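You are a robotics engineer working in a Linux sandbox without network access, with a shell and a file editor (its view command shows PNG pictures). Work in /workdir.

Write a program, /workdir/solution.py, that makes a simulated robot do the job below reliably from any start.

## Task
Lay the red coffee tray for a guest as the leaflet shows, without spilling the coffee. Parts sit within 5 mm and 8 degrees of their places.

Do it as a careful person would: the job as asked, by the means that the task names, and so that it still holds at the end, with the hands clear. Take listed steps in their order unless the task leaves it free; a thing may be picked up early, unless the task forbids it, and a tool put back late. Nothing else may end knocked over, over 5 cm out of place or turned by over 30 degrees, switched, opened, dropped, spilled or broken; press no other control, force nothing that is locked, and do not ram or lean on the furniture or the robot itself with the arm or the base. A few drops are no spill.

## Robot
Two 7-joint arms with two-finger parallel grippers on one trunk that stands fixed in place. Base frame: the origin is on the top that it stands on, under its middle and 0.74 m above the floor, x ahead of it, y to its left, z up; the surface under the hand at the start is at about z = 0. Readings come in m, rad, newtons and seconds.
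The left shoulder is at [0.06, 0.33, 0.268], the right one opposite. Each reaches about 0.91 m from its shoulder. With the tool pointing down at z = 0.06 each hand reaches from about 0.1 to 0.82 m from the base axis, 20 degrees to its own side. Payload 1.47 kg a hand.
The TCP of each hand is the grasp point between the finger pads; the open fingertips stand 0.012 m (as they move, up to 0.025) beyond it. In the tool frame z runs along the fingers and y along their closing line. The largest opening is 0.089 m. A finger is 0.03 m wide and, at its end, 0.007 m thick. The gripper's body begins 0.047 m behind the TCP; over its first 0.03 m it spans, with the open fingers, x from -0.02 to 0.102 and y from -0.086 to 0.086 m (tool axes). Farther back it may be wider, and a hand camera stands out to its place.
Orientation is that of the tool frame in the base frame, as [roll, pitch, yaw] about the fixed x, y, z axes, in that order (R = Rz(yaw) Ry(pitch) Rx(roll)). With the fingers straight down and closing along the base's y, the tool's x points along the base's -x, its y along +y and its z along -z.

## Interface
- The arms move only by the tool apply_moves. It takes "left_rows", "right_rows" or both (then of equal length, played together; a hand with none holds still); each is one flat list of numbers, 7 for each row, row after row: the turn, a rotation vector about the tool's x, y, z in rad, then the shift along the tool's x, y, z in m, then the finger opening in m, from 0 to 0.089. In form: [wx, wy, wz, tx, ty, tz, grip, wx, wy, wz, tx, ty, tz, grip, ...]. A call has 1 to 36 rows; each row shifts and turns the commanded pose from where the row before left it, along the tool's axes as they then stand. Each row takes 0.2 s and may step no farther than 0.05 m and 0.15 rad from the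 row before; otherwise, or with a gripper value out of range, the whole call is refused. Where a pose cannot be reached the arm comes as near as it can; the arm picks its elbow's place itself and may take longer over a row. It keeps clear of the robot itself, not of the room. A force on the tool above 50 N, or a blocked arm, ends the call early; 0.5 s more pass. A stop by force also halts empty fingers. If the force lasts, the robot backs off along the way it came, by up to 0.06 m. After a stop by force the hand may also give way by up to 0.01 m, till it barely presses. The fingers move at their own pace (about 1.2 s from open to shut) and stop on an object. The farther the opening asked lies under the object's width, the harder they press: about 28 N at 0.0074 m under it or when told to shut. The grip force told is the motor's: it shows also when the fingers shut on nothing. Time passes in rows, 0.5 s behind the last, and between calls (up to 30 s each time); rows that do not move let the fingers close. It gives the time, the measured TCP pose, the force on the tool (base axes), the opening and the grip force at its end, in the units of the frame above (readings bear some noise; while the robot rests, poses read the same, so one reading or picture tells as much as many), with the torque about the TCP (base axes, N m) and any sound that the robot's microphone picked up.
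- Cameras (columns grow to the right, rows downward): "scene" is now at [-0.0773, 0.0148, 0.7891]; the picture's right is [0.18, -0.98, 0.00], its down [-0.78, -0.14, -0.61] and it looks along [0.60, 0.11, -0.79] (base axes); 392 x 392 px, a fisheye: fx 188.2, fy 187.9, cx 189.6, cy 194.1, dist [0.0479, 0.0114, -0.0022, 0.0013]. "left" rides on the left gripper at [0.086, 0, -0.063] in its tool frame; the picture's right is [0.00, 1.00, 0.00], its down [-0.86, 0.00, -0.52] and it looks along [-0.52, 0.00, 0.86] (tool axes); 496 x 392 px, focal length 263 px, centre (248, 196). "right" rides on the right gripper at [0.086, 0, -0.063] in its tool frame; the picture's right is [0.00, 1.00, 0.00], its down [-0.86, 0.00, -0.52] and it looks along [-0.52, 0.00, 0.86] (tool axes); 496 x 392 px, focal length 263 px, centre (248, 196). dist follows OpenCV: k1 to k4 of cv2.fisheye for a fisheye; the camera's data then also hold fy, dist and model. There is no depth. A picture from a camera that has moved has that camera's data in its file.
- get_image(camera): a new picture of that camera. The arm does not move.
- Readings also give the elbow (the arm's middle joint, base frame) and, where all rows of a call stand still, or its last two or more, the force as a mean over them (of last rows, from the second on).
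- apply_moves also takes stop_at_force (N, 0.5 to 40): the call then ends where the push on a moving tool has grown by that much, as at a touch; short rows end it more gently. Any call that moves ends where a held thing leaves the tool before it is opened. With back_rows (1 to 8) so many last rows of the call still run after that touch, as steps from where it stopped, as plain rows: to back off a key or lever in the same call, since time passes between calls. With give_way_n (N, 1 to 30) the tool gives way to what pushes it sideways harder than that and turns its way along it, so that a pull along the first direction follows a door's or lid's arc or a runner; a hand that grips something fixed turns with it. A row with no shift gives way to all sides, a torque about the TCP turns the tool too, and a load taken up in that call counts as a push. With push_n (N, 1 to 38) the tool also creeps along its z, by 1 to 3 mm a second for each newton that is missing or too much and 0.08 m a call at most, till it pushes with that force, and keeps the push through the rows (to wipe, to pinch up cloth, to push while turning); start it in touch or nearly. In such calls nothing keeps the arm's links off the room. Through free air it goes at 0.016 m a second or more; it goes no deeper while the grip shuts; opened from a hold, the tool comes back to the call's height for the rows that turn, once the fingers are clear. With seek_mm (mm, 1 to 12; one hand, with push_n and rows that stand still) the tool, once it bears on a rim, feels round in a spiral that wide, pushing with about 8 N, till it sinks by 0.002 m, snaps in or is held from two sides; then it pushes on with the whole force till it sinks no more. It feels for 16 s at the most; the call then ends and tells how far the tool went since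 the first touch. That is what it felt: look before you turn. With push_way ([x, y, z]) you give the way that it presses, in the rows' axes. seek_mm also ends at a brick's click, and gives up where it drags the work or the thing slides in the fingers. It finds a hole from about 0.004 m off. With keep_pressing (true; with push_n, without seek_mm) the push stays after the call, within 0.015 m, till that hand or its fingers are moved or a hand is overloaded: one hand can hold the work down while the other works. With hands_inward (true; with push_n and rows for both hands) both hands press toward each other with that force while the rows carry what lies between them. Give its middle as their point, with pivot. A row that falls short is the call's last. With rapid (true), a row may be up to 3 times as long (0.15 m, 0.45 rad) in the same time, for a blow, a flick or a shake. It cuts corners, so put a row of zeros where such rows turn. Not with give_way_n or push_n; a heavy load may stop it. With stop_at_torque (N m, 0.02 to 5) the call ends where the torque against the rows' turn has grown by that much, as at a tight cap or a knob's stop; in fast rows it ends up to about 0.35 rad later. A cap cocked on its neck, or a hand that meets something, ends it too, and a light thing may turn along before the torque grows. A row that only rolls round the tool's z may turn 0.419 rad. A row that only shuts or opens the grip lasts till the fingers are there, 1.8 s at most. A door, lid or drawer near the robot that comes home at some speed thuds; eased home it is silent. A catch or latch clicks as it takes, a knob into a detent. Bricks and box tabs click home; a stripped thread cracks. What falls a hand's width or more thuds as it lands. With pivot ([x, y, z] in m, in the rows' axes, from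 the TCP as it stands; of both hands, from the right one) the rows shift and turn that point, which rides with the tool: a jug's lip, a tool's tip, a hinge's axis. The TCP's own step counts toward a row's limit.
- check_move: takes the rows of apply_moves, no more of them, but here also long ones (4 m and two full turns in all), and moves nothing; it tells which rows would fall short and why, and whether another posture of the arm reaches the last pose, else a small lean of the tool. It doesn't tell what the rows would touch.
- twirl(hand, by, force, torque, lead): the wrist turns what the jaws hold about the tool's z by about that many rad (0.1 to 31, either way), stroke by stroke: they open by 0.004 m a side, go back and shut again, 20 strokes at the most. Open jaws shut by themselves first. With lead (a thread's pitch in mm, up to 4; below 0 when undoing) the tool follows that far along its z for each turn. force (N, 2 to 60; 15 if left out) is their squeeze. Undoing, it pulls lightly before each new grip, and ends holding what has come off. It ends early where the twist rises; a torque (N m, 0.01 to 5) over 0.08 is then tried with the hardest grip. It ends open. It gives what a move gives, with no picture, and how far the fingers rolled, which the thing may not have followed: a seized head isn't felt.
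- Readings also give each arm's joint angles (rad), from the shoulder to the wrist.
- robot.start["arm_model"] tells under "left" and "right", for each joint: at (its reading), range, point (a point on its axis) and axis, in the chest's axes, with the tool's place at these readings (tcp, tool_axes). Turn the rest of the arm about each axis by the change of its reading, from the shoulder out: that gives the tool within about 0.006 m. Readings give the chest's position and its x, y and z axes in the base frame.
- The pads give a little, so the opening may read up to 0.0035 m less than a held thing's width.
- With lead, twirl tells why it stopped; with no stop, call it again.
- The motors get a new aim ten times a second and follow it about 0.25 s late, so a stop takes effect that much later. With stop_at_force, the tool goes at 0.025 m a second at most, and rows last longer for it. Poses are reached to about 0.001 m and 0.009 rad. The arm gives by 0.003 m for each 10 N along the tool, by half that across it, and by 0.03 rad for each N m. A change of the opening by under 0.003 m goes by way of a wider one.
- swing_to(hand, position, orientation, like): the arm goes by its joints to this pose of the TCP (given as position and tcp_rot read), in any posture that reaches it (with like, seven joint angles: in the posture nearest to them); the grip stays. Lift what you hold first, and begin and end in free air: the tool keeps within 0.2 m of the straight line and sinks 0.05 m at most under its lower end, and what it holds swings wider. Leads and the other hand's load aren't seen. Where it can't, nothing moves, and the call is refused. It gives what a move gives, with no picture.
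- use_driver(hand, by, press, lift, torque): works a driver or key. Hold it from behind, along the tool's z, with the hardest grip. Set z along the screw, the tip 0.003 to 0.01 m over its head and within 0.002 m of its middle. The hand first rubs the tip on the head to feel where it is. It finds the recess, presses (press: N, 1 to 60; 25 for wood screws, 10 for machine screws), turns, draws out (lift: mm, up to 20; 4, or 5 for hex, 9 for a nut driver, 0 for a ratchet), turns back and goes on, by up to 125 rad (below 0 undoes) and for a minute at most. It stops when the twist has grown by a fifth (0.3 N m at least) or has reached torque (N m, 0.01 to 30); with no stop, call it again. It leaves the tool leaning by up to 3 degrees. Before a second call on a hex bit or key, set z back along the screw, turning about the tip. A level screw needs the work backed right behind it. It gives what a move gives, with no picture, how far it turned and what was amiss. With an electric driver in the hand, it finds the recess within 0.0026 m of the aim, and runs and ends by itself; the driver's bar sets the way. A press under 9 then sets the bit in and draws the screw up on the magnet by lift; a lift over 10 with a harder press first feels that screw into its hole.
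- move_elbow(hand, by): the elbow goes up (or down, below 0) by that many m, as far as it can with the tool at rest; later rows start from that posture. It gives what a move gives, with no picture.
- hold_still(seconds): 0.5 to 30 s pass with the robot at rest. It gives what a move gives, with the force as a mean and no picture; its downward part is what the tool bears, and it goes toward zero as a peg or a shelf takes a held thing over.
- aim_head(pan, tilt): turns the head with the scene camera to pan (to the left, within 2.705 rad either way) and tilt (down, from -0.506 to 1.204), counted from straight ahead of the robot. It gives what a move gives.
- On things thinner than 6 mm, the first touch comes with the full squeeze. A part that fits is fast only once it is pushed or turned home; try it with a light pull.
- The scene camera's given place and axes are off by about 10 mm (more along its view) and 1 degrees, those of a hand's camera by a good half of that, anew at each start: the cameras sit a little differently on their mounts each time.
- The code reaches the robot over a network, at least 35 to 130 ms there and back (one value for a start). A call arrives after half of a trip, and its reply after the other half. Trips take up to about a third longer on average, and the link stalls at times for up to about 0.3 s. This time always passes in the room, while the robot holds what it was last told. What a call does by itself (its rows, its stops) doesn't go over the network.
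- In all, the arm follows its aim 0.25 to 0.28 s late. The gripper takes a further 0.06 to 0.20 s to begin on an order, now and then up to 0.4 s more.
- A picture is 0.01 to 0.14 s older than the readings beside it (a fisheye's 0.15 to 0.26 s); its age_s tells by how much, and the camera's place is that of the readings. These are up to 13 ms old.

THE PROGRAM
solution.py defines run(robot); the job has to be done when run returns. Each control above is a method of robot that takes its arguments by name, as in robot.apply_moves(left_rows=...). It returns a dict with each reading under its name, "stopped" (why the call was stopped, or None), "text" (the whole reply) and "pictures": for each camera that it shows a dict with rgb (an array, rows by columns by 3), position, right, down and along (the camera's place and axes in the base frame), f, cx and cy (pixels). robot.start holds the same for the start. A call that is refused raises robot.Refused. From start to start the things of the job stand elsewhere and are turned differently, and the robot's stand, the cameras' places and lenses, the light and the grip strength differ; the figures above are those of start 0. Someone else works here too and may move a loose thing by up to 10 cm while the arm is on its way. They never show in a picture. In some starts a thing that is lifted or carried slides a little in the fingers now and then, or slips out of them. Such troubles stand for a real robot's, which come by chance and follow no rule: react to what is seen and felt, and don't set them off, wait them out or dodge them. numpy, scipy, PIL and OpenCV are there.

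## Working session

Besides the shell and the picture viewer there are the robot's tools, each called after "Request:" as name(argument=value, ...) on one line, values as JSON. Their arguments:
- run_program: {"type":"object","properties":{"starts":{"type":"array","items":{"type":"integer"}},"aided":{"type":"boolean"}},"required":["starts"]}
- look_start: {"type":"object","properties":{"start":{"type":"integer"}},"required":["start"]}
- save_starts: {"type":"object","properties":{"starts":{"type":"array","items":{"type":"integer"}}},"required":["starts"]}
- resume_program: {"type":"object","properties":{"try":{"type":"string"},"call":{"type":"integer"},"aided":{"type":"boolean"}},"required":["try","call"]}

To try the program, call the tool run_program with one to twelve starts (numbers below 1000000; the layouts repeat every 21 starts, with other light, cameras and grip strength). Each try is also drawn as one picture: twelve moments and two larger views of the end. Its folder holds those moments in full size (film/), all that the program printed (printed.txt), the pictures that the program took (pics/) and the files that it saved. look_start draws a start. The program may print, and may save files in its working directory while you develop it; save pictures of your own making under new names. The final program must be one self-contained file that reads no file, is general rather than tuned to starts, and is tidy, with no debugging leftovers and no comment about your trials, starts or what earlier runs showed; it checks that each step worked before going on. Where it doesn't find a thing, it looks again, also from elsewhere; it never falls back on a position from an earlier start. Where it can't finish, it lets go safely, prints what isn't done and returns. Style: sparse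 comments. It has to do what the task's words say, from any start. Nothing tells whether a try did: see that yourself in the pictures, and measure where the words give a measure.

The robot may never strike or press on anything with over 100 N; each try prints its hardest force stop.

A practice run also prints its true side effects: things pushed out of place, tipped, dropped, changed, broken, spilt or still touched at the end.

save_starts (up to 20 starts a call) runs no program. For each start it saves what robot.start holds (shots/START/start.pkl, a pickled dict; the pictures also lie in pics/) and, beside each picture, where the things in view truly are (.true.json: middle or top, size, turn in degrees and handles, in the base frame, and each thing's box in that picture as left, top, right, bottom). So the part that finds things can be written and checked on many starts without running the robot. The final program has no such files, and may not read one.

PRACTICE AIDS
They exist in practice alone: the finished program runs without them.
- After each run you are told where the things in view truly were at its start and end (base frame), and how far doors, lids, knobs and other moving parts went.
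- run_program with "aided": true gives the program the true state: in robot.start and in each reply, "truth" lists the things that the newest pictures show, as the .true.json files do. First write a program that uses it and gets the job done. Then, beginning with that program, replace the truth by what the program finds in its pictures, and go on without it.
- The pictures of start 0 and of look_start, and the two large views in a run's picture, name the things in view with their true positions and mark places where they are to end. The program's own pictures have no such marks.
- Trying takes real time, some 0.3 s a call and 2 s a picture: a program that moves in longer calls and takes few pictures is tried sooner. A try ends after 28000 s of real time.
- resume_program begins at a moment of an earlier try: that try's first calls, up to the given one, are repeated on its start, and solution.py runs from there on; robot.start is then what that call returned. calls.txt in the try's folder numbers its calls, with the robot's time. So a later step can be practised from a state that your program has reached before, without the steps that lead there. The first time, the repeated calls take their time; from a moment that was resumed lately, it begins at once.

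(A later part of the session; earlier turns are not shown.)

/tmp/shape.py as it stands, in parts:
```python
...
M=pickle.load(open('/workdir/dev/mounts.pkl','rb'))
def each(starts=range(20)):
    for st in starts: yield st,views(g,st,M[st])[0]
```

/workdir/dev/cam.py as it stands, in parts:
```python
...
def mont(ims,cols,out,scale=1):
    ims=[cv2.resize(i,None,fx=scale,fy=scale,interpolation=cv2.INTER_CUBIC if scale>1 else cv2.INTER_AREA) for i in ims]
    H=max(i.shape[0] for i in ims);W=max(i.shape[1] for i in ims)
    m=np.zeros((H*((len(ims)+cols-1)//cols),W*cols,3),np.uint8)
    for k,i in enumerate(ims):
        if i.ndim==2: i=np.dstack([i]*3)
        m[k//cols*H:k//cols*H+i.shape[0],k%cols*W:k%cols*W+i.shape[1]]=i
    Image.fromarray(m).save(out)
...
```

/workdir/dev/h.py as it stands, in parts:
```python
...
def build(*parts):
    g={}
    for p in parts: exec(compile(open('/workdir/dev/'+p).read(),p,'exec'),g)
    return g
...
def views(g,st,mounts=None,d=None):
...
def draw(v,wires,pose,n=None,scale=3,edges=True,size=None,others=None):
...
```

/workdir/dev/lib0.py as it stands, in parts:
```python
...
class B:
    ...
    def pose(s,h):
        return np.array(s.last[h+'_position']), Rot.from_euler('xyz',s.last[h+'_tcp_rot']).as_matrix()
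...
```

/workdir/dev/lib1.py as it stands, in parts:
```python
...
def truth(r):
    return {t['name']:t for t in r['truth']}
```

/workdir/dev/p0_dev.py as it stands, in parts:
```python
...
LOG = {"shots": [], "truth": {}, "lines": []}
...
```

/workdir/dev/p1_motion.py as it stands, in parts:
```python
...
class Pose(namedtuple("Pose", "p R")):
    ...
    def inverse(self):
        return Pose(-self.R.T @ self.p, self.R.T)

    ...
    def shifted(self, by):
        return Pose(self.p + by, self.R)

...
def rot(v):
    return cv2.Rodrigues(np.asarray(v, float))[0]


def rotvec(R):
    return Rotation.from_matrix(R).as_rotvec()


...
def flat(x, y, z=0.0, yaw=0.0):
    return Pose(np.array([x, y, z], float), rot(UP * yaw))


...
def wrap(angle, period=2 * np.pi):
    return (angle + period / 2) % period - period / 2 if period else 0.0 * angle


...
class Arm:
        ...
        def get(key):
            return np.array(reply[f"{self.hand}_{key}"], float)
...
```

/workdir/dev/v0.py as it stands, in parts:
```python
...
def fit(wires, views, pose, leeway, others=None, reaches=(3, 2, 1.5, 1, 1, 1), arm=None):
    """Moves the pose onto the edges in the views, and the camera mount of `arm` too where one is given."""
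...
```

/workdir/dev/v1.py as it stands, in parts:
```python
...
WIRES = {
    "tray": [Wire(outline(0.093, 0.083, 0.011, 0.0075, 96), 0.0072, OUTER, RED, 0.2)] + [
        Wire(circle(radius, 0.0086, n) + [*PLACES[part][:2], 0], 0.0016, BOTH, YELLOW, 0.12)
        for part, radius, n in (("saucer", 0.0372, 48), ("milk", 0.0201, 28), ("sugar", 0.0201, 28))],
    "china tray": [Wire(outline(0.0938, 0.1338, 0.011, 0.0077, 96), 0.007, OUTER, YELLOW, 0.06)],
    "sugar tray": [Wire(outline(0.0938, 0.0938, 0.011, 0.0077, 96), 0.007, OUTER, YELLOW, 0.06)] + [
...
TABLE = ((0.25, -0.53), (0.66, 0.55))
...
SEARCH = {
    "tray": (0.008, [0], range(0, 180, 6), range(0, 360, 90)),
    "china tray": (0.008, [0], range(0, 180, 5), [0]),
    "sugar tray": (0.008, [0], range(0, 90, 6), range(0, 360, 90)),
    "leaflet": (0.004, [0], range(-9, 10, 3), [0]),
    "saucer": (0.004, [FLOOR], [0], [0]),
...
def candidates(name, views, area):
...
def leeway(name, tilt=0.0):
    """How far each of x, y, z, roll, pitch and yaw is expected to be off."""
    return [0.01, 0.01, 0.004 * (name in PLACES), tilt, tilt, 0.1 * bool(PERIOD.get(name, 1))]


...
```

```bash
cd /workdir; cat dev/p2_plan.py; cat dev/h.py; cat dev/data.py; cat dev/cam.py; ls dev /tmp/*.py
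```

```text
# ---------------------------------------------------------------- planning

# Opening to come with, opening to let go, width of the part where it is held, height of the fingertips over its foot.
Jaws = namedtuple("Jaws", "wide loose held tips")
JAWS = {
    "saucer": Jaws(0.017, 0.018, 0.005, 0.010),
    "cup": Jaws(OPEN, OPEN, 0.083, 0.041),
    "milk": Jaws(0.054, 0.046, 0.0335, 0.021),
    "sugar": Jaws(0.054, 0.046, 0.0335, 0.012),
    "stirrer": Jaws(0.02, 0.014, 0.006, -0.004),
}
PINCH = np.radians(43)
DROOP = 0.022  # of the saucer's far side, when it is held by the rim
# The part goes along route(shares) in the air, and from there down to `end`; `joints` are those for the grasp.
Plan = namedtuple("Plan", "arm joints grasp route end")


def grasps(name, lying):
    """Tool poses in the part's frame; those of one list can stand in for each other by the part's symmetry."""
    turns = np.radians(np.arange(0, 360, 10))
    reach = tip(JAWS[name].held)
    if name == "saucer":
        along, across = -np.array([np.cos(PINCH), 0, np.sin(PINCH)]), np.array([-np.sin(PINCH), 0, np.cos(PINCH)])
        p = np.array([0.064, 0, 0.0185]) + along * (0.012 - reach) + across * 0.003
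        rolls = [np.column_stack([np.cross(y, along), y, along]) for y in (across, -across)]
        return [[flat(0, 0, 0, a) @ Pose(p, R) for a in turns] for R in rolls]
    if name == "stirrer":
        tips = 0.0005 if lying else JAWS[name].tips
        leans = [rot([roll, 0, 0]) @ pointing_down(0) for roll in np.radians([0, 12, -12])]
        return [[flat(0, 0, 0, a) @ Pose(np.array([x, 0, 0.001]) - R[:, 2] * (reach + tips - 0.001), R)
                 for a in (0, np.pi) for R in leans] for x in (0, 0.008, -0.008, 0.03, -0.03, 0.055, -0.055)]
    poses = [Pose(UP * (JAWS[name].tips + reach), pointing_down(a)) for a in turns]
    if name == "sugar":
        return [poses[::2]]
    return [[g] for g in poses if name == "milk" or abs(g.R[0, 1]) < 0.55]


def awkwardness(name, grasp, end):
    """Of a finger near the handle or the spout, and of a stirrer held off its middle or laid askew."""
    if name == "stirrer":
        return 15 * abs(grasp.p[0]) + end.tilt
    facing = abs(grasp.R[0, 1]) if PERIOD[name] else 0.0
    return 0.3 * facing + 0.7 * (facing > 0.72)


def backed_off(name, pose):
    return pose.shifted(-0.022 * pose.R[:, 2]) if name == "saucer" else pose


def overlap(name):
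    """How far the fingers reach down beside the part."""
    return 0.007 if name == "stirrer" else ROUND[name][1] - JAWS[name].tips


def room(name, pose, width, things):
    """Above 0 where the hand fits at this grasp; 1 where it has plenty of room."""
    shape, poses = hand_shape(width), [pose, backed_off(name, pose)]
    fingers = shape[:, 2] > -0.047
    if name in ("saucer", "stirrer"):
        near = (gap(shape[fingers], [p.shifted(UP * 0.005) for p in poses], things) - 0.002) / 0.004
    else:
        near = gap(shape[fingers], poses, things) / 0.01
    return min(near, gap(shape[~fingers], poses, things) / 0.012, 1.0)


def arc(start, end, turn, bend, z, shares):
    middle = (start.p + end.p) / 2 + bend * np.cross(UP, unit((end.p - start.p) * [1, 1, 0] + 1e-6))
    return [flat(*((1 - s) ** 2 * start.p + 2 * s * (1 - s) * middle + s ** 2 * end.p)[:2], z, start.yaw + s * turn)
            for s in shares]


def lowest_route(name, arm, joints, grasp, start, end, things):
    """The lowest way, straight or bent round things, that hand, arm and part have room for; and its extra height."""
    droop = DROOP * (name == "saucer")
    part = np.pad(part_shape(name) - UP * droop, ((0, 0), (0, 1)))
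    hand = hand_shape(JAWS[name].held)
    load = np.vstack([part, np.column_stack([grasp.out(hand[:, :3]), hand[:, 3]])]) - [0, 0, 0.008, 0]
    lowest = max(start.p[2], end.p[2]) + max(droop + 0.016, overlap(name) + 0.003)
    short = wrap(end.yaw - start.yaw)

    def manages(route, things):
        poses = line(start, route([0])[0], (0.5, 1)) + route(np.linspace(0, 1, 18)) + [end]
        return arm.manages(joints, [pose @ grasp for pose in poses], things)

    bends = (0, 0.1, -0.1, 0.2, -0.2, 0.3, -0.3)
    for turn in (short, short - np.copysign(2 * np.pi, short)):
        ways = [bend for bend in bends if manages(partial(arc, start, end, turn, bend, lowest + 0.02), things)]
        for z in lowest + np.arange(0, 0.12, 0.008):
            for bend in ways:
                route = partial(arc, start, end, turn, bend, z)
                poses = route(np.linspace(0, 1, 36))
                on_table = max(pose.p[0] for pose in poses) <= max(start.p[0], end.p[0], 0.6) + 0.005
                if on_table and gap(load, poses, things) > 0.004 and manages(route, things):
                    return route, z - lowest
    return None, None


def plan(name, arms, start, goal, things):
    """The handiest way for one arm to take the part from start to goal, or None."""
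    def rate(arm, pose, space):
        joints, ease = arm.posture(pose, things) if space > 0 else (None, -1.0)
        return min(space, ease / 0.02), joints

    options, lying = [], name == "stirrer" and start.p[2] < 0.014
    for group in grasps(name, lying):
        picks = [(g, room(name, start @ g, JAWS[name].wide, things)) for g in group if not lying or g.R[2, 2] < -0.99]
        places = [(goal @ g, room(name, goal @ g, JAWS[name].loose, things)) for g in group]
        for arm in arms:
            ends = [(place, *rate(arm, place, space)) for place, space in places]
            ends = [end for end in ends if end[1] > 0]
            for g, space in picks if ends else []:
                first, q0 = rate(arm, start @ g, space)
                for place, last, q1 in ends if first > 0 else []:
                    end = place @ g.inverse()
                    worth = min(first, last) + 0.1 * (first + last) - awkwardness(name, g, end)
                    worth -= 0.03 * abs(q1 - q0).sum() + 0.02 * max(abs(q0[6]), abs(q1[6]))
                    options.append((worth, arm, q0, g, end))
    best, merit = None, -np.inf
    for worth, arm, joints, grasp, end in sorted(options, key=lambda option: -option[0])[:40]:
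        if worth <= merit:
            break
        route, extra_height = lowest_route(name, arm, joints, grasp, start, end, things)
        if route and worth - 4 * extra_height > merit:
            best, merit = Plan(arm, joints, grasp, route, end), worth - 4 * extra_height
    best and dbg("plan", name, best.arm.hand, len(options), round(merit, 2), np.round(best.route.args[2:], 3), best.joints.round(2), best.grasp.p.round(3))  # DEV
    return best


def plan_in_two(name, arms, start, goal, things):
    """The first half of a way by a free spot on the table, where the part can be taken anew."""
    spots = [flat(x, y, 0, start.yaw + turn) for x in (0.36, 0.46, 0.56) for y in np.arange(-0.4, 0.45, 0.05)
             for turn in (0, 1.5, -1.5)]
    spots = [spot for spot in spots if gap(part_shape(name), [spot.shifted(UP * 0.015)], things) > 0.014]
    for spot in sorted(spots, key=lambda spot: np.linalg.norm(spot.p - start.p))[:12]:
        first = plan(name, arms, start, spot, things)
        if first and plan(name, arms, first.end, goal, things):
            return first
    return None
"""offline harness"""
import sys, types, numpy as np, pickle
sys.path.insert(0,'/workdir/dev')
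import data
from cam import mont
def build(*parts):
    g={}
    for p in parts: exec(compile(open('/workdir/dev/'+p).read(),p,'exec'),g)
    return g
class FakeArm:
    def __init__(s,g,hand): s.hand=hand; s.mount=None
def views(g,st,mounts=None,d=None):
    arms={h:FakeArm(g,h) for h in ('left','right')}
    if mounts:
        for h in arms: arms[h].mount=g['Pose'](*mounts[h])
    out=[]
    for s in data.shots(st,d):
        a=arms[s['hand']]; a.pose=g['Pose'](s['p'],s['R']); a.width=s['width']
        if a.mount is None: a.mount=a.pose.inverse()@g['Pose'](s['pic']['position'],np.column_stack([s['pic'][k] for k in ('right','down','along')])); a.mount=g['Pose'](a.mount.p,g['rot'](g['rotvec'](a.mount.R))); a.given=a.mount
        v=g['View'](s['pic'],a); v.tag=s['tag']; v.raw=s['pic']['rgb']; v.info=s['truth']; v.start=st
        v.truth={n:g['true_pose'](n,t) for n,t in s['truth'].items()}
        out.append(v)
    return out,arms

import cv2
def draw(v,wires,pose,n=None,scale=3,edges=True,size=None,others=None):
    im=np.clip(v.channels[...,:3]*110,0,255).astype(np.uint8)
    uv=np.vstack([v.pixels(pose.out(w.points)) for w in wires]); c=np.round((uv.min(0)+uv.max(0))/2)
    n=n or int(min((uv.max(0)-uv.min(0)).max()+30,480))//2*2+1
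    if size: scale=size/n
    im=cv2.resize(cv2.getRectSubPix(im,(n,n),(float(c[0]),float(c[1]))),None,fx=scale,fy=scale,interpolation=cv2.INTER_CUBIC)
    def to(p): return (int(((p[0]-c[0]+n/2)*scale-.5)*16),int(((p[1]-c[1]+n/2)*scale-.5)*16))
    for w in wires:
        E=w.edges(v,pose,1,others)
        for e,P in zip(E,pose.out(w.points)):
            if not e[0]: continue
            for side in (w.sides if len(w.sides)==1 else (0,)):
                p=v.pixels(P+e[3:6]/np.linalg.norm(e[3:6])*side*w.radius)
                cv2.circle(im,to(p),20,(0,255,0) if abs(e[1])<0.9 and e[2]>0.5 else (255,0,255),-1,cv2.LINE_AA,4)
    return im
import glob, pickle, os, sys, numpy as np
sys.path.insert(0, '/workdir/dev')
from cam import load, mont
RUNS = {int(d.split('start')[1]): d for d in sorted(glob.glob('/workdir/runs/01[012]_start*'))}
def shots(start=None, d=None):
    d = d or RUNS[start]
    S = pickle.load(open(d + '/shots.pkl', 'rb'))
    F = sorted(f for f in glob.glob(d + '/pics/*.png') if not os.path.basename(f).startswith('000'))
    assert len(F) == len(S), (len(F), len(S))
    for s, f in zip(S, F):
        s['pic'] = load(f); s['file'] = f
    return S
import json, numpy as np, cv2
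from PIL import Image
def load(f):
    f=f.replace('.png','').replace('.json','')
    c=json.load(open(f+'.json')); c['rgb']=np.array(Image.open(f+'.png').convert('RGB'))
    for k in ('position','right','down','along'): c[k]=np.array(c[k])
    return c
def ray(c,u,v):
    d=c['along']+c['right']*(u-c['cx'])/c['f']+c['down']*(v-c['cy'])/c['f']; return d/np.linalg.norm(d)
def onz(c,u,v,z):
    d=ray(c,u,v); return c['position']+d*(z-c['position'][2])/d[2]
def tri(obs):
    A=np.zeros((3,3));b=np.zeros(3)
    for c,u,v in obs:
        d=ray(c,u,v);M=np.eye(3)-np.outer(d,d);A+=M;b+=M@c['position']
    return np.linalg.solve(A,b)
def proj(c,P):
    d=np.asarray(P)-c['position']; z=d@c['along']
    return np.stack([c['cx']+c['f']*(d@c['right'])/z,c['cy']+c['f']*(d@c['down'])/z],-1)
def mont(ims,cols,out,scale=1):
    ims=[cv2.resize(i,None,fx=scale,fy=scale,interpolation=cv2.INTER_CUBIC if scale>1 else cv2.INTER_AREA) for i in ims]
    H=max(i.shape[0] for i in ims);W=max(i.shape[1] for i in ims)
    m=np.zeros((H*((len(ims)+cols-1)//cols),W*cols,3),np.uint8)
    for k,i in enumerate(ims):
        if i.ndim==2: i=np.dstack([i]*3)
        m[k//cols*H:k//cols*H+i.shape[0],k%cols*W:k%cols*W+i.shape[1]]=i
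    Image.fromarray(m).save(out)
def ortho(c,xy,yaw,z,half,res,img=None):
    n=int(round(half/res)); g=np.arange(-n,n+1)*res
    X,Y=np.meshgrid(g,-g); co,si=np.cos(yaw),np.sin(yaw)
    P=np.stack([xy[0]+co*X-si*Y,xy[1]+si*X+co*Y,np.full_like(X,z)],-1)
    uv=proj(c,P).astype(np.float32)
    return cv2.remap(c['rgb'] if img is None else img,uv[...,0]-.5,uv[...,1]-.5,cv2.INTER_CUBIC)
/tmp/c.py
/tmp/cand.py
/tmp/d.py
/tmp/lf.py
/tmp/m1.py
/tmp/m2.py
/tmp/m3.py
/tmp/m4.py
/tmp/m5.py
/tmp/near.py
/tmp/pl.py
/tmp/pl2.py
/tmp/shape.py
/tmp/shape2.py
/tmp/z.py

dev:
cam.py
data.py
h.py
kin.py
lib0.py
lib1.py
m_left.png
m_right.png
m_scene.png
mk.sh
mont.py
mounts.pkl
old
p0_dev.py
p1_motion.py
p2_plan.py
p3_job.py
p3_job_aided.py
v.png
v0.py
v1.py
v2.png
```

View /workdir/runs/014_start14/film.png

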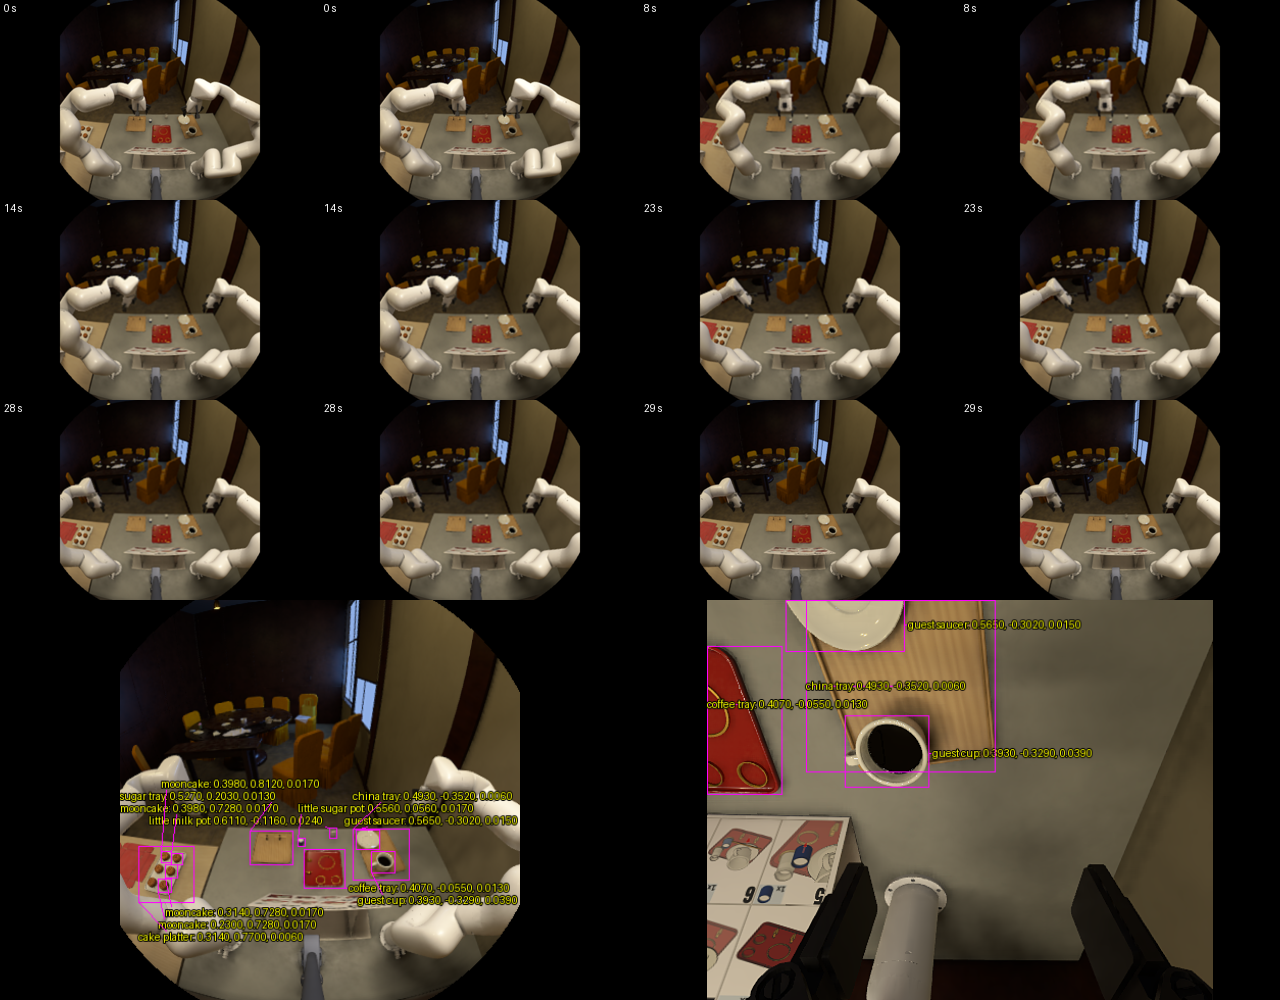

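```bash
cd /workdir; cat > /tmp/t1.py <<'E'
import sys; sys.path.insert(0,'/workdir/dev')
from h import *
g=build('p1_motion.py','p0_dev.py','v0.py','v1.py')
V,arms=views(g,14,d='/workdir/runs/014_start14')
mont([v.raw for v in V],4,'/tmp/a.png',0.8)
for k in (1,3,5):
    vs=V[k:k+2]
    T=vs[0].truth.get('tray')
    for c in g['candidates']('tray',vs,g['TABLE']):
        f=g['identify']('tray',vs,c,{})
        print(k,c.p,np.degrees(c.yaw).round(),f.pose.p,np.degrees(f.pose.yaw).round(1),round(f.seen,2),round(f.met,2),'true',T.p,np.degrees(T.yaw).round(1))
E
python3 /tmp/t1.py; cat /tmp/cand.py
```

```text
1 [ 0.418 -0.042  0.   ] 0.0 [ 0.4119 -0.0441  0.    ] 178.8 1.0 0.24 true [ 0.407 -0.055  0.   ] 179.0
1 [ 0.378 -0.042  0.   ] 0.0 [ 0.3732 -0.046   0.    ] -91.0 0.96 0.17 true [ 0.407 -0.055  0.   ] 179.0
1 [ 0.41  -0.058  0.   ] 90.0 [ 0.4142 -0.0544  0.    ] 87.7 0.99 0.16 true [ 0.407 -0.055  0.   ] 179.0
1 [ 0.418 -0.026  0.   ] 0.0 [ 0.412  -0.0379  0.    ] 178.8 1.0 0.27 true [ 0.407 -0.055  0.   ] 179.0
1 [ 0.426 -0.058  0.   ] 90.0 [ 0.423 -0.053  0.   ] 177.3 1.0 0.15 true [ 0.407 -0.055  0.   ] 179.0
1 [ 0.418 -0.05   0.   ] 0.0 [ 0.4119 -0.0441  0.    ] 178.8 1.0 0.24 true [ 0.407 -0.055  0.   ] 179.0
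3 [ 0.41  -0.042  0.   ] 0.0 [ 0.4052 -0.0411  0.    ] 178.9 1.0 0.27 true [ 0.407 -0.055  0.   ] 179.0
3 [ 0.418 -0.058  0.   ] 90.0 [ 0.4168 -0.0515  0.    ] 177.6 1.0 0.18 true [ 0.407 -0.055  0.   ] 179.0
3 [ 0.37  -0.042  0.   ] 0.0 [ 0.3661 -0.0438  0.    ] -90.7 0.98 0.14 true [ 0.407 -0.055  0.   ] 179.0
3 [ 0.402 -0.058  0.   ] 90.0 [ 0.4121 -0.0597  0.    ] 89.5 1.0 0.16 true [ 0.407 -0.055  0.   ] 179.0
3 [ 0.394 -0.042  0.   ] 174.0 [ 0.4013 -0.0415  0.    ] -95.6 1.0 0.1 true [ 0.407 -0.055  0.   ] 179.0
3 [ 0.418 -0.042  0.   ] 96.0 [ 0.4158 -0.0418  0.    ] 179.3 1.0 0.3 true [ 0.407 -0.055  0.   ] 179.0
5 [ 0.418 -0.058  0.   ] 0.0 [ 0.4214 -0.0568  0.    ] 176.5 0.96 0.29 true [ 0.407 -0.055  0.   ] 179.0
5 [ 0.41  -0.042  0.   ] 90.0 [ 0.4117 -0.0405  0.    ] 178.8 1.0 0.15 true [ 0.407 -0.055  0.   ] 179.0
5 [ 0.378 -0.058  0.   ] 0.0 [ 0.3728 -0.0564  0.    ] -89.0 0.99 0.07 true [ 0.407 -0.055  0.   ] 179.0
5 [ 0.41  -0.074  0.   ] 90.0 [ 0.4113 -0.0621  0.    ] 178.5 0.96 0.25 true [ 0.407 -0.055  0.   ] 179.0
5 [ 0.426 -0.074  0.   ] 90.0 [ 0.4212 -0.0725  0.    ] 88.5 0.9 0.26 true [ 0.407 -0.055  0.   ] 179.0
5 [0.53  0.214 0.   ] 6.0 [0.5295 0.211  0.    ] 9.4 1.0 0.03 true [ 0.407 -0.055  0.   ] 179.0
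import sys,time; sys.path.insert(0,'/tmp')
from shape import *
R={n:[] for n in sys.argv[1:]}; T=dict.fromkeys(R,0)
for st,V in each():
    truth=[v for v in V if v.tag=='leaflet'][0].truth
    for name in R:
        t0=time.time()
        U=[v for v in V if v.tag in(('leaflet',) if name=='leaflet' else ('survey','leaflet'))]
        t=truth[name]; others={k:p for k,p in truth.items() if k!=name and (name in PLACES and k not in PLACES or k in("cup","saucer"))}
        C=find(name,U,others,((0.2,-0.14),(0.36,0.14)) if name=='leaflet' else TABLE)
        good=[c for c in C if np.hypot(*(c[0].p-t.p)[:2])<0.008]; bad=[c for c in C if np.hypot(*(c[0].p-t.p)[:2])>=0.008]
        per={'china tray':np.pi}.get(name,PERIOD.get(name,2*np.pi))
        e=np.r_[(good[0][0].p-t.p)*1000,np.degrees(wrap(good[0][0].yaw-t.yaw,per)),np.degrees(good[0][0].tilt),good[0].worth] if good else np.r_[0,0,0,0,0,0]
        R[name].append(np.r_[e,bad[0].worth if bad else 0]); T[name]+=time.time()-t0
        if bad and bad[0].worth>0.66: print(st,name,'false',bad[0].pose.p.round(3),np.round(bad[0][1:],2),'true',t.p.round(3))
for name,r in R.items():
    r=np.array(r); print(name,f'{T[name]/20:.1f}s rms',np.sqrt((r[:,:5]**2).mean(0)).round(2),'max',abs(r[:,:5]).max(0).round(1)); print('  good',*r[:,5].round(2)); print('  bad ',*r[:,6].round(2))
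    if abs(r[:,3]).max()>3: print('  yaw',*r[:,3].round(0))
```

View /tmp/a.png

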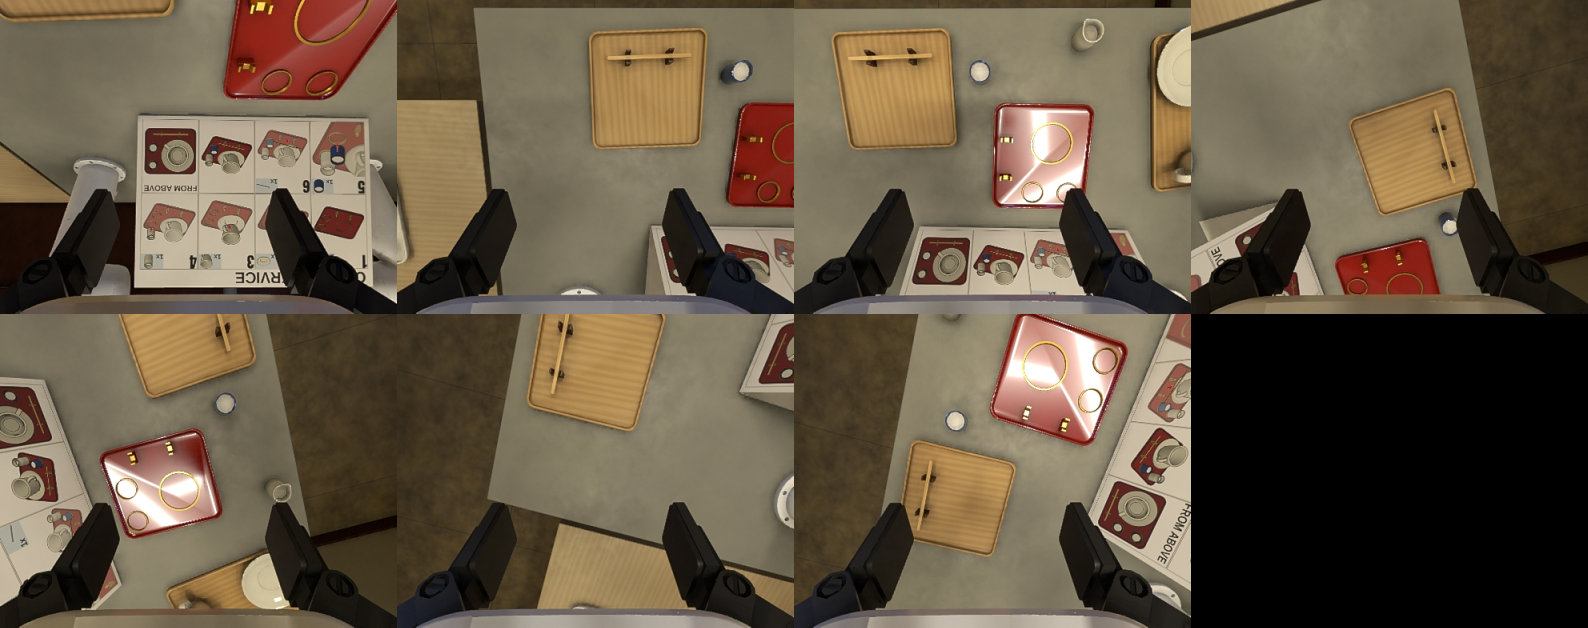

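```bash
cd /workdir; cat > /tmp/t2.py <<'E'
import sys; sys.path.insert(0,'/workdir/dev')
from h import *
g=build('p1_motion.py','p0_dev.py','v0.py','v1.py'); globals().update({k:v for k,v in g.items() if not k.startswith('__')})
V,arms=views(g,14,d='/workdir/runs/014_start14')
T=V[1].truth['tray']
a=arms['left']
for vs in ([V[2]],[V[4]],[V[6]],V[1:3]):
    f=fit(WIRES['tray'],vs,T,leeway('tray')); print(f.pose.p,f.seen,f.met)
ims=[draw(v,WIRES['tray'],T,size=420) for v in (V[0],V[2],V[4],V[6])]
f=fit(WIRES['tray'],V,T,leeway('tray'),None,(8, 6, 4, 3, 2, 1.5, 1, 1, 1),a); print(f.pose.p,f.seen,f.met,(a.mount.p-a.given.p)*1000,np.degrees(rotvec(a.mount.R@a.given.R.T)))
ims+=[draw(v,WIRES['tray'],f.pose,size=420) for v in (V[0],V[2],V[4],V[6])]
mont(ims,4,'/tmp/a.png')
E
python3 /tmp/t2.py; cat /tmp/shape.py
```

```text
[ 0.4118 -0.0514  0.    ] 0.985 0.2666030272009409
[ 0.4051 -0.0523  0.    ] 1.0 0.21275987923145295
[ 0.4115 -0.0543  0.    ] 0.99 0.1795770242960766
[ 0.4117 -0.0514  0.    ] 0.985 0.19169529788385187
[ 0.4071 -0.0552  0.    ] 1.0 0.8956341593712567 [  4.685    2.9316 -20.2932] [-0.109  -0.4761  0.064 ]
import sys,time; sys.path.insert(0,'/workdir/dev')
from h import *
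g=build('p1_motion.py','p0_dev.py','v0.py','v1.py'); globals().update(g)
M=pickle.load(open('/workdir/dev/mounts.pkl','rb'))
def each(starts=range(20)):
    for st in starts: yield st,views(g,st,M[st])[0]
```

View /tmp/a.png

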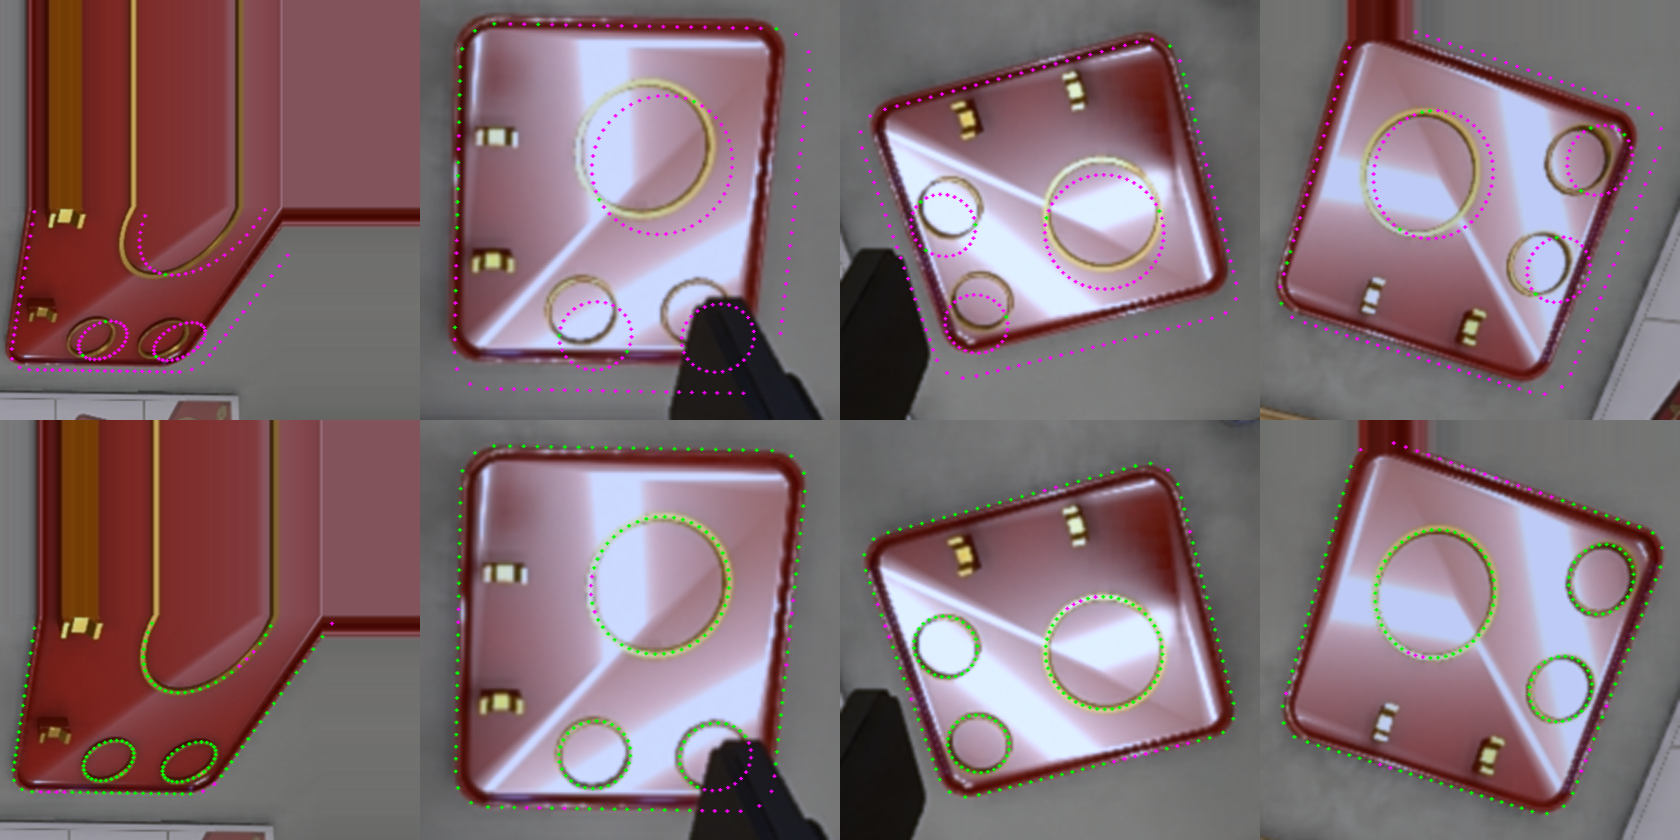

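```bash
cd /workdir; cat > /tmp/t3.py <<'E'
import sys; sys.path.insert(0,'/tmp')
from shape import *
E=[]
for st in range(20):
    V,arms=views(g,st)
    for h in arms:
        a=arms[h]; m=Pose(*M[st][h])
        E.append(np.r_[a.given.R.T@(m.p-a.given.p)*1000,np.degrees(rotvec(a.given.R.T@m.R))])
        print(st,h,E[-1].round(1),end=' | ')
    print()
E=np.array(E); print(E.mean(0),E.std(0),abs(E).max(0))
print([ (v.tag,v.arm.hand) for v in V])
E
python3 /tmp/t3.py
```

```text
0 left [-1.5  2.3 -3.4  0.   0.5 -0.4] | 0 right [-3.9 -5.5  1.4 -0.3 -0.4 -0.3] | 
1 left [-1.8  0.1 -2.9  0.2  0.5 -0. ] | 1 right [ 6.1 -4.9  6.7  0.7 -0.4  0.8] | 
2 left [-6.   2.8 -2.4 -0.4 -0.5  0.6] | 2 right [-2.3  3.4  7.1 -0.7  0.   0.3] | 
3 left [ 6.6  1.3 -5.  -0.8 -0.8  0.1] | 3 right [-1.7 -2.2 -5.9 -0.5  0.   0.5] | 
4 left [-3.2  4.2 -2.9  0.3 -0.5  0.1] | 4 right [ 2.4  3.1 -2.4 -0.1 -0.3 -0.7] | 
5 left [-0.8 -2.6  5.2 -0.7  0.2  0.5] | 5 right [ 0.7 -1.9  9.9 -0.4 -0.5 -0.1] | 
6 left [-7.7  1.   5.2  0.3 -0.3 -0. ] | 6 right [-2.4 -3.5 13.5 -0.5  0.5 -0.8] | 
7 left [ 1.3  1.9 -9.9  0.5 -0.   0.6] | 7 right [-0.8  5.9 -6.2  0.3  0.9 -0.3] | 
8 left [ 6.4  1.1 10.4  0.1 -0.2 -0.3] | 8 right [ 6.4  2.9 -4.1  0.3 -0.5 -0.2] | 
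9 left [  1.7  -5.2 -11.9  -0.7  -0.2  -0. ] | 9 right [ 2.9 -3.7 -1.6 -0.6 -0.4 -0.3] | 
10 left [-4.7 -4.1 -4.6  0.1  0.2  0.4] | 10 right [-0.3 -7.4 13.5 -0.3  0.1  0.1] | 
11 left [ -2.4   3.9 -10.9  -0.2   0.1  -0. ] | 11 right [ 0.3 -4.3  0.  -0.5  0.1 -0.1] | 
12 left [ 4.  -2.6 10.  -0.1 -0.3 -0.5] | 12 right [-1.1  0.6  2.6 -0.3  0.1 -0.4] | 
13 left [-2.5 -4.6  1.   0.3  0.2 -0.3] | 13 right [ 2.9  1.2  0.3 -0.  -0.3 -0.2] | 
14 left [  4.8   3.  -20.   -0.7   0.    0. ] | 14 right [-5.2 -3.  -7.9  0.  -0.5 -0.2] | 
15 left [ 1.2 -0.2  7.5 -0.3 -0.4 -0. ] | 15 right [ 0.8  1.2 -0.2  0.1 -0.2  0.1] | 
16 left [ 2.6 -2.4 -0.7  0.1 -0.7 -0.4] | 16 right [ 2.6 -4.  -8.1  0.1 -0.1  0.2] | 
17 left [ 2.6  2.8 -3.6  0.3 -0.6 -0.5] | 17 right [-0.5 -1.5 -2.5 -0.6  0.4  0.3] | 
18 left [ 0.8 -2.9  1.4 -0.2  0.1  0.2] | 18 right [-6.7  5.7 -2.  -0.6  0.2 -0.1] | 
19 left [ 3.5 -0.   4.8 -0.   0.5  0. ] | 19 right [-2.4  1.6  6.   0.1 -0.1  0.3] | 
[ 0.0708 -0.4113 -0.3211 -0.1395 -0.0858 -0.0216] [3.5999 3.3449 7.1218 0.3792 0.3766 0.3619] [ 7.6778  7.3626 20.0337  0.7681  0.8864  0.8215]
[('survey', 'left'), ('survey', 'left'), ('calib', 'left'), ('calib', 'left'), ('calib', 'left'), ('calib', 'left'), ('survey', 'right'), ('survey', 'right'), ('calib', 'right'), ('calib', 'right'), ('calib', 'right'), ('calib', 'right'), ('leaflet', 'right'), ('saucer top', 'right'), ('saucer hover', 'right'), ('saucer near', 'right'), ('saucer held0', 'right'), ('saucer held1', 'right'), ('saucer held2', 'right'), ('saucer left', 'right'), ('saucer check', 'right'), ('cup hover', 'left'), ('cup near', 'left'), ('cup held0', 'left'), ('cup held1', 'left'), ('cup held2', 'left'), ('cup left', 'left'), ('cup check', 'left'), ('milk hover', 'right'), ('milk near', 'right'), ('milk held0',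 'right'), ('milk held1', 'right'), ('milk held2', 'right'), ('milk left', 'right'), ('milk check', 'right'), ('sugar hover', 'left'), ('sugar near', 'left'), ('sugar held0', 'left'), ('sugar held1', 'left'), ('sugar held2', 'left'), ('sugar left', 'left'), ('sugar check', 'left'), ('stirrer hover', 'left'), ('stirrer near', 'left'), ('stirrer held0', 'left'), ('stirrer held1', 'left'), ('stirrer held2', 'left'), ('stirrer left', 'left'), ('stirrer check', 'left'), ('final', 'left')]
```

```bash
cd /workdir; cat >> dev/v1.py <<'E'


def fit_mount(arm, views, trays):
    """Fits the mount of the arm's camera on the red tray, from rough poses of it; returns the tray's pose, or None."""
    given, tries = arm.mount, []
    for tray in trays:
        for depth in (-0.012, 0.012):
            arm.mount = given.shifted(depth * given.R[:, 2])
            found = fit(WIRES["tray"], views, tray, leeway("tray"), None, (8, 6, 4, 3, 2, 1.5, 1, 1), arm)
            LOG.setdefault("mounts", []).append(found)  # DEV
            if found.seen > 0.6 and found.met > 0.6:
                tries.append((found.worth, found.pose, arm.mount))
    _, tray, arm.mount = max(tries + [(0, None, given)], key=lambda each: each[0])
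    return tray
E
cat > /tmp/t4.py <<'E'
import sys; sys.path.insert(0,'/tmp')
from shape import *
rng=np.random.default_rng(int(sys.argv[1]))
for st in range(int(sys.argv[1])%2,20,2):
    V,arms=views(g,st,M[st])
    for h,a in arms.items():
        true=a.mount
        e=rng.normal(size=6)*[6,6,14,.6,.6,.6]
        a.mount=true@Pose(e[:3]/1000,rot(np.radians(e[3:])))
        S=[v for v in V if v.arm is a and v.tag=='survey']; C=[v for v in V if v.arm is a and v.tag=='calib']
        T=C[0].truth['tray']; t0=time.time(); LOG['mounts']=[]
        start=a.mount
        rough=[pose@flat(0,0,0,t) for pose in candidates('tray',S,TABLE) for t in np.radians(SEARCH['tray'][3])]
        tray=fit_mount(a,S,rough); t1=time.time()-t0
        good=[f.met for f in LOG['mounts'] if np.linalg.norm(f.pose.p-T.p)<0.02 and abs(wrap(f.pose.yaw-T.yaw))<0.1]
        bad=[f.met for f in LOG['mounts'] if f.seen>0.6 and not(np.linalg.norm(f.pose.p-T.p)<0.02 and abs(wrap(f.pose.yaw-T.yaw))<0.1)]
        s=f'{st} {h} e{e[:3].round()} {t1:.1f}s good {max(good+[0]):.2f} n{sum(x>0.6 for x in good)} bad {max(bad+[0]):.2f} err {((tray.p-T.p)*1000).round(1) if tray else None}'
        LOG['mounts']=[]
        t2=fit_mount(a,S+C,[tray or T]); m=true.inverse()@a.mount
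        s+=f' | {np.round([f.met for f in LOG["mounts"]],2)} {((t2.p-T.p)*1000).round(1) if t2 else None} {(m.p*1000).round(1)}'
        a.mount=start; LOG['mounts']=[]
        t2=fit_mount(a,S+C,[T]); s+=f' | direct {np.round([f.met for f in LOG["mounts"]],2)}'
        print(s,flush=True)
E
(python3 /tmp/t4.py 0 > /tmp/o0 &  python3 /tmp/t4.py 1 > /tmp/o1; wait; cat /tmp/o0 /tmp/o1)
```

```text
0 left e[ 1. -1.  9.] 2.4s good 0.95 n10 bad 0.45 err [2.5 1.8 0. ] | [0.91 0.91] [0.6 0.4 0. ] [ 0.1 -0.1 -0. ] | direct [0.91 0.91]
0 right e[  8.   6. -10.] 1.5s good 0.96 n7 bad 0.42 err [11.9  2.7  0. ] | [0.88 0.88] [0.4 0.4 0. ] [ 0.2  0.  -0.1] | direct [0.89 0.88]
2 left e[-14.  -1. -17.] 2.3s good 0.96 n14 bad 0.47 err [ -1.1 -13.7   0. ] | [0.88 0.88] [-0.3  0.3  0. ] [-0.1 -0.2 -0.1] | direct [0.89 0.88]
2 right e[ 2.  6. -2.] 2.4s good 0.95 n8 bad 0.49 err [10.2 -1.7  0. ] | [0.88 0.87] [-0.1  0.1  0. ] [-0.1  0.2  0. ] | direct [0.88 0.87]
4 left e[  5.   1. -10.] 2.0s good 0.93 n10 bad 0.46 err [-2.3  2.7  0. ] | [0.86 0.87] [0.3 0.1 0. ] [-0.1 -0.   0. ] | direct [0.87 0.87]
4 right e[-6. -1. -2.] 1.7s good 0.86 n12 bad 0.44 err [ 3.1 -3.1  0. ] | [0.85 0.85] [ 0.4 -0.1  0. ] [ 0.1  0.2 -0. ] | direct [0.85 0.85]
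6 left e[-4. -1. 11.] 2.4s good 0.93 n9 bad 0.41 err [-1.2 -7.1  0. ] | [0.91 0.91] [-0.2 -0.4  0. ] [-0.   0.  -0.1] | direct [0.91 0.91]
6 right e[8. 5. 4.] 1.4s good 0.97 n4 bad 0.96 err [ 4.9 11.1  0. ] | [0.92 0.91] [-0.2 -0.2  0. ] [ 0.  -0.1 -0. ] | direct [0.91 0.91]
8 left e[11.  8.  5.] 2.0s good 0.94 n10 bad 0.47 err [ 0.3 11.4  0. ] | [0.91 0.92] [-0.  -0.3  0. ] [-0.   0.1 -0. ] | direct [0.91 0.91]
8 right e[-8.  2.  6.] 2.1s good 0.97 n12 bad 0.48 err [ 0.7 -4.7  0. ] | [0.88 0.88] [-0.  -0.3  0. ] [0.  0.1 0.1] | direct [0.88 0.88]
10 left e[-3. -7. 24.] 1.5s good 0.94 n8 bad 0.43 err [-1.5 -2.6  0. ] | [0.84 0.85] [-0.  -0.6  0. ] [ 0.  -0.2 -0. ] | direct [0.84 0.85]
10 right e[10.  8.  9.] 1.5s good 0.93 n8 bad 0.41 err [3.  3.9 0. ] | [0.89 0.89] [-0.2 -0.6  0. ] [-0.  -0.3 -0.1] | direct [0.89 0.89]
12 left e[ 6. -4. 26.] 3.1s good 0.97 n11 bad 0.46 err [5.7 9.3 0. ] | [0.91 0.91] [-0.2  0.2  0. ] [ 0.2 -0.2 -0. ] | direct [0.91 0.91]
12 right e[ 0. 12.  3.] 1.7s good 0.91 n8 bad 0.88 err [-2.   0.1  0. ] | [0.89 0.88] [-0.4  0.3  0. ] [-0.   0.1 -0. ] | direct [0.88 0.88]
14 left e[-8.  4.  8.] 1.7s good 0.95 n8 bad 0.38 err [ 0.5 -4.5  0. ] | [0.91 0.91] [ 0.1 -0.2  0. ] [ 0.   0.1 -0.1] | direct [0.91 0.91]
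14 right e[-2.  9. -6.] 2.1s good 0.83 n10 bad 0.43 err [ 1.  -1.5  0. ] | [0.82 0.82] [ 0.  -0.4  0. ] [ 0.  -0.2 -0. ] | direct [0.82 0.82]
16 left e[  1.  -4. -19.] 1.5s good 0.95 n9 bad 0.45 err [ 0.1 -2.2  0. ] | [0.85 0.85] [0.1 0.1 0. ] [-0.1 -0.3 -0.2] | direct [0.85 0.85]
16 right e[-1. -6. 12.] 3.2s good 0.97 n12 bad 0.44 err [-0.6 -7.2  0. ] | [0.88 0.88] [ 0.1 -0.2  0. ] [-0.1 -0.4  0. ] | direct [0.88 0.88]
18 left e[-14.   2.  -8.] 2.6s good 0.98 n12 bad 0.50 err [ -2.  -12.1   0. ] | [0.9 0.9] [ 0.5 -0.4  0. ] [-0.1 -0.1 -0.1] | direct [0.9 0.9]
18 right e[ 4. -5. 20.] 2.1s good 0.93 n10 bad 0.84 err [-0.5  3.9  0. ] | [0.87 0.87] [ 0.4 -0.2  0. ] [-0.1  0.  -0. ] | direct [0.87 0.87]
1 left e[2. 5. 5.] 2.0s good 0.92 n8 bad 0.44 err [14.1  3.7  0. ] | [0.9 0.9] [-0.2  0.5  0. ] [0.1 0.1 0. ] | direct [0.9 0.9]
1 right e[-3.  3.  5.] 2.0s good 0.94 n8 bad 0.44 err [ 1.1 -1.6  0. ] | [0.88 0.87] [-0.1  0.3  0. ] [ 0.   0.1 -0.1] | direct [0.88 0.87]
3 left e[-4. -1. -7.] 2.0s good 0.99 n8 bad 0.47 err [-6.9 -3.8  0. ] | [0.87 0.87] [-0.2  0.   0. ] [ 0.1  0.  -0.1] | direct [0.87 0.87]
3 right e[-5. -2.  0.] 1.9s good 0.97 n10 bad 0.46 err [-1.4 -4.7  0. ] | [0.92 0.92] [-0.2 -0.1  0. ] [ 0.1 -0.1  0.1] | direct [0.92 0.93]
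5 left e[-16. -11.  -2.] 2.5s good 0.90 n10 bad 0.48 err [ -3.4 -14.7   0. ] | [0.93 0.93] [ 0.3 -0.2  0. ] [-0.1 -0.1 -0.1] | direct [0.92 0.93]
5 right e[13. -7. -5.] 1.6s good 0.96 n10 bad 0.46 err [-1.6 14.3  0. ] | [0.9  0.66] [ 0.3 -0.2  0. ] [ 0.1  0.  -0.1] | direct [0.9  0.89]
7 left e[ -3. -10.   2.] 2.1s good 0.94 n12 bad 0.46 err [-2.6 -2.   0. ] | [0.85 0.85] [-0.2  0.6  0. ] [-0.1 -0.1 -0.2] | direct [0.85 0.85]
7 right e[-0. -6. -1.] 1.9s good 0.98 n8 bad 0.48 err [-10.6   0.9   0. ] | [0.92 0.92] [-0.3  0.6  0. ] [ 0.  -0.4 -0.1] | direct [0.92 0.92]
9 left e[4. 5. 4.] 1.9s good 0.98 n7 bad 0.95 err [ 2.9 -0.3  0. ] | [0.86 0.85] [-0.3 -0.5  0. ] [ 0.   0.1 -0.1] | direct [0.85 0.85]
9 right e[ 5. -6. 13.] 3.0s good 0.95 n14 bad 0.45 err [-1.3  0.7  0. ] | [0.92 0.91] [-0.2 -0.4  0. ] [ 0.1 -0.3 -0. ] | direct [0.91 0.91]
11 left e[  0.   2. -14.] 1.6s good 0.98 n12 bad 0.48 err [4.5 3.5 0. ] | [0.86 0.85] [-0.4 -0.4  0. ] [-0.  -0.  -0.1] | direct [0.85 0.85]
11 right e[  1.   5. -23.] 2.1s good 0.96 n14 bad 0.46 err [-1.2  7.1  0. ] | [0.91 0.91] [-0.2 -0.2  0. ] [-0.  -0.1 -0.1] | direct [0.91 0.91]
13 left e[-5.  5.  4.] 3.0s good 0.86 n9 bad 0.45 err [-1.3 -1.7  0. ] | [0.89 0.89] [-0.1 -0.4  0. ] [-0.  -0.  -0.1] | direct [0.89 0.88]
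13 right e[-1. -3. 11.] 1.7s good 0.96 n10 bad 0.46 err [-2.3 -0.1  0. ] | [0.92 0.92] [-0.2 -0.5  0. ] [ 0.  -0.2  0. ] | direct [0.92 0.92]
15 left e[ 5.  4. -9.] 1.6s good 0.92 n8 bad 0.41 err [4.2 5.2 0. ] | [0.88 0.88] [-0.2  0.2  0. ] [ 0.1 -0.1 -0. ] | direct [0.88 0.88]
15 right e[ 5.  2. -1.] 2.0s good 0.95 n10 bad 0.44 err [-0.8 11.8  0. ] | [0.9 0.9] [-0.2  0.   0. ] [-0.1  0.1 -0.1] | direct [0.9 0.9]
17 left e[ -1.   0. -20.] 1.9s good 0.95 n12 bad 0.45 err [-3.2 -5.3  0. ] | [0.87 0.88] [-0.  -0.5  0. ] [-0.1  0.  -0.1] | direct [0.87 0.87]
17 right e[-1.  4. 17.] 2.2s good 0.94 n12 bad 0.44 err [11.6 -2.4  0. ] | [0.88 0.88] [ 0.1 -0.6  0. ] [-0.1 -0.2 -0. ] | direct [0.88 0.88]
19 left e[ 11.  -1. -10.] 2.7s good 0.94 n10 bad 0.44 err [-7.3  9.1  0. ] | [0.89 0.89] [-0.3 -0.3  0. ] [-0.  -0.1 -0.1] | direct [0.89 0.89]
19 right e[  0.   0. -10.] 1.7s good 0.97 n10 bad 0.47 err [ 1.3 -2.7  0. ] | [0.93 0.93] [-0.2 -0.4  0. ] [ 0.1 -0.1 -0.1] | direct [0.93 0.93]
```

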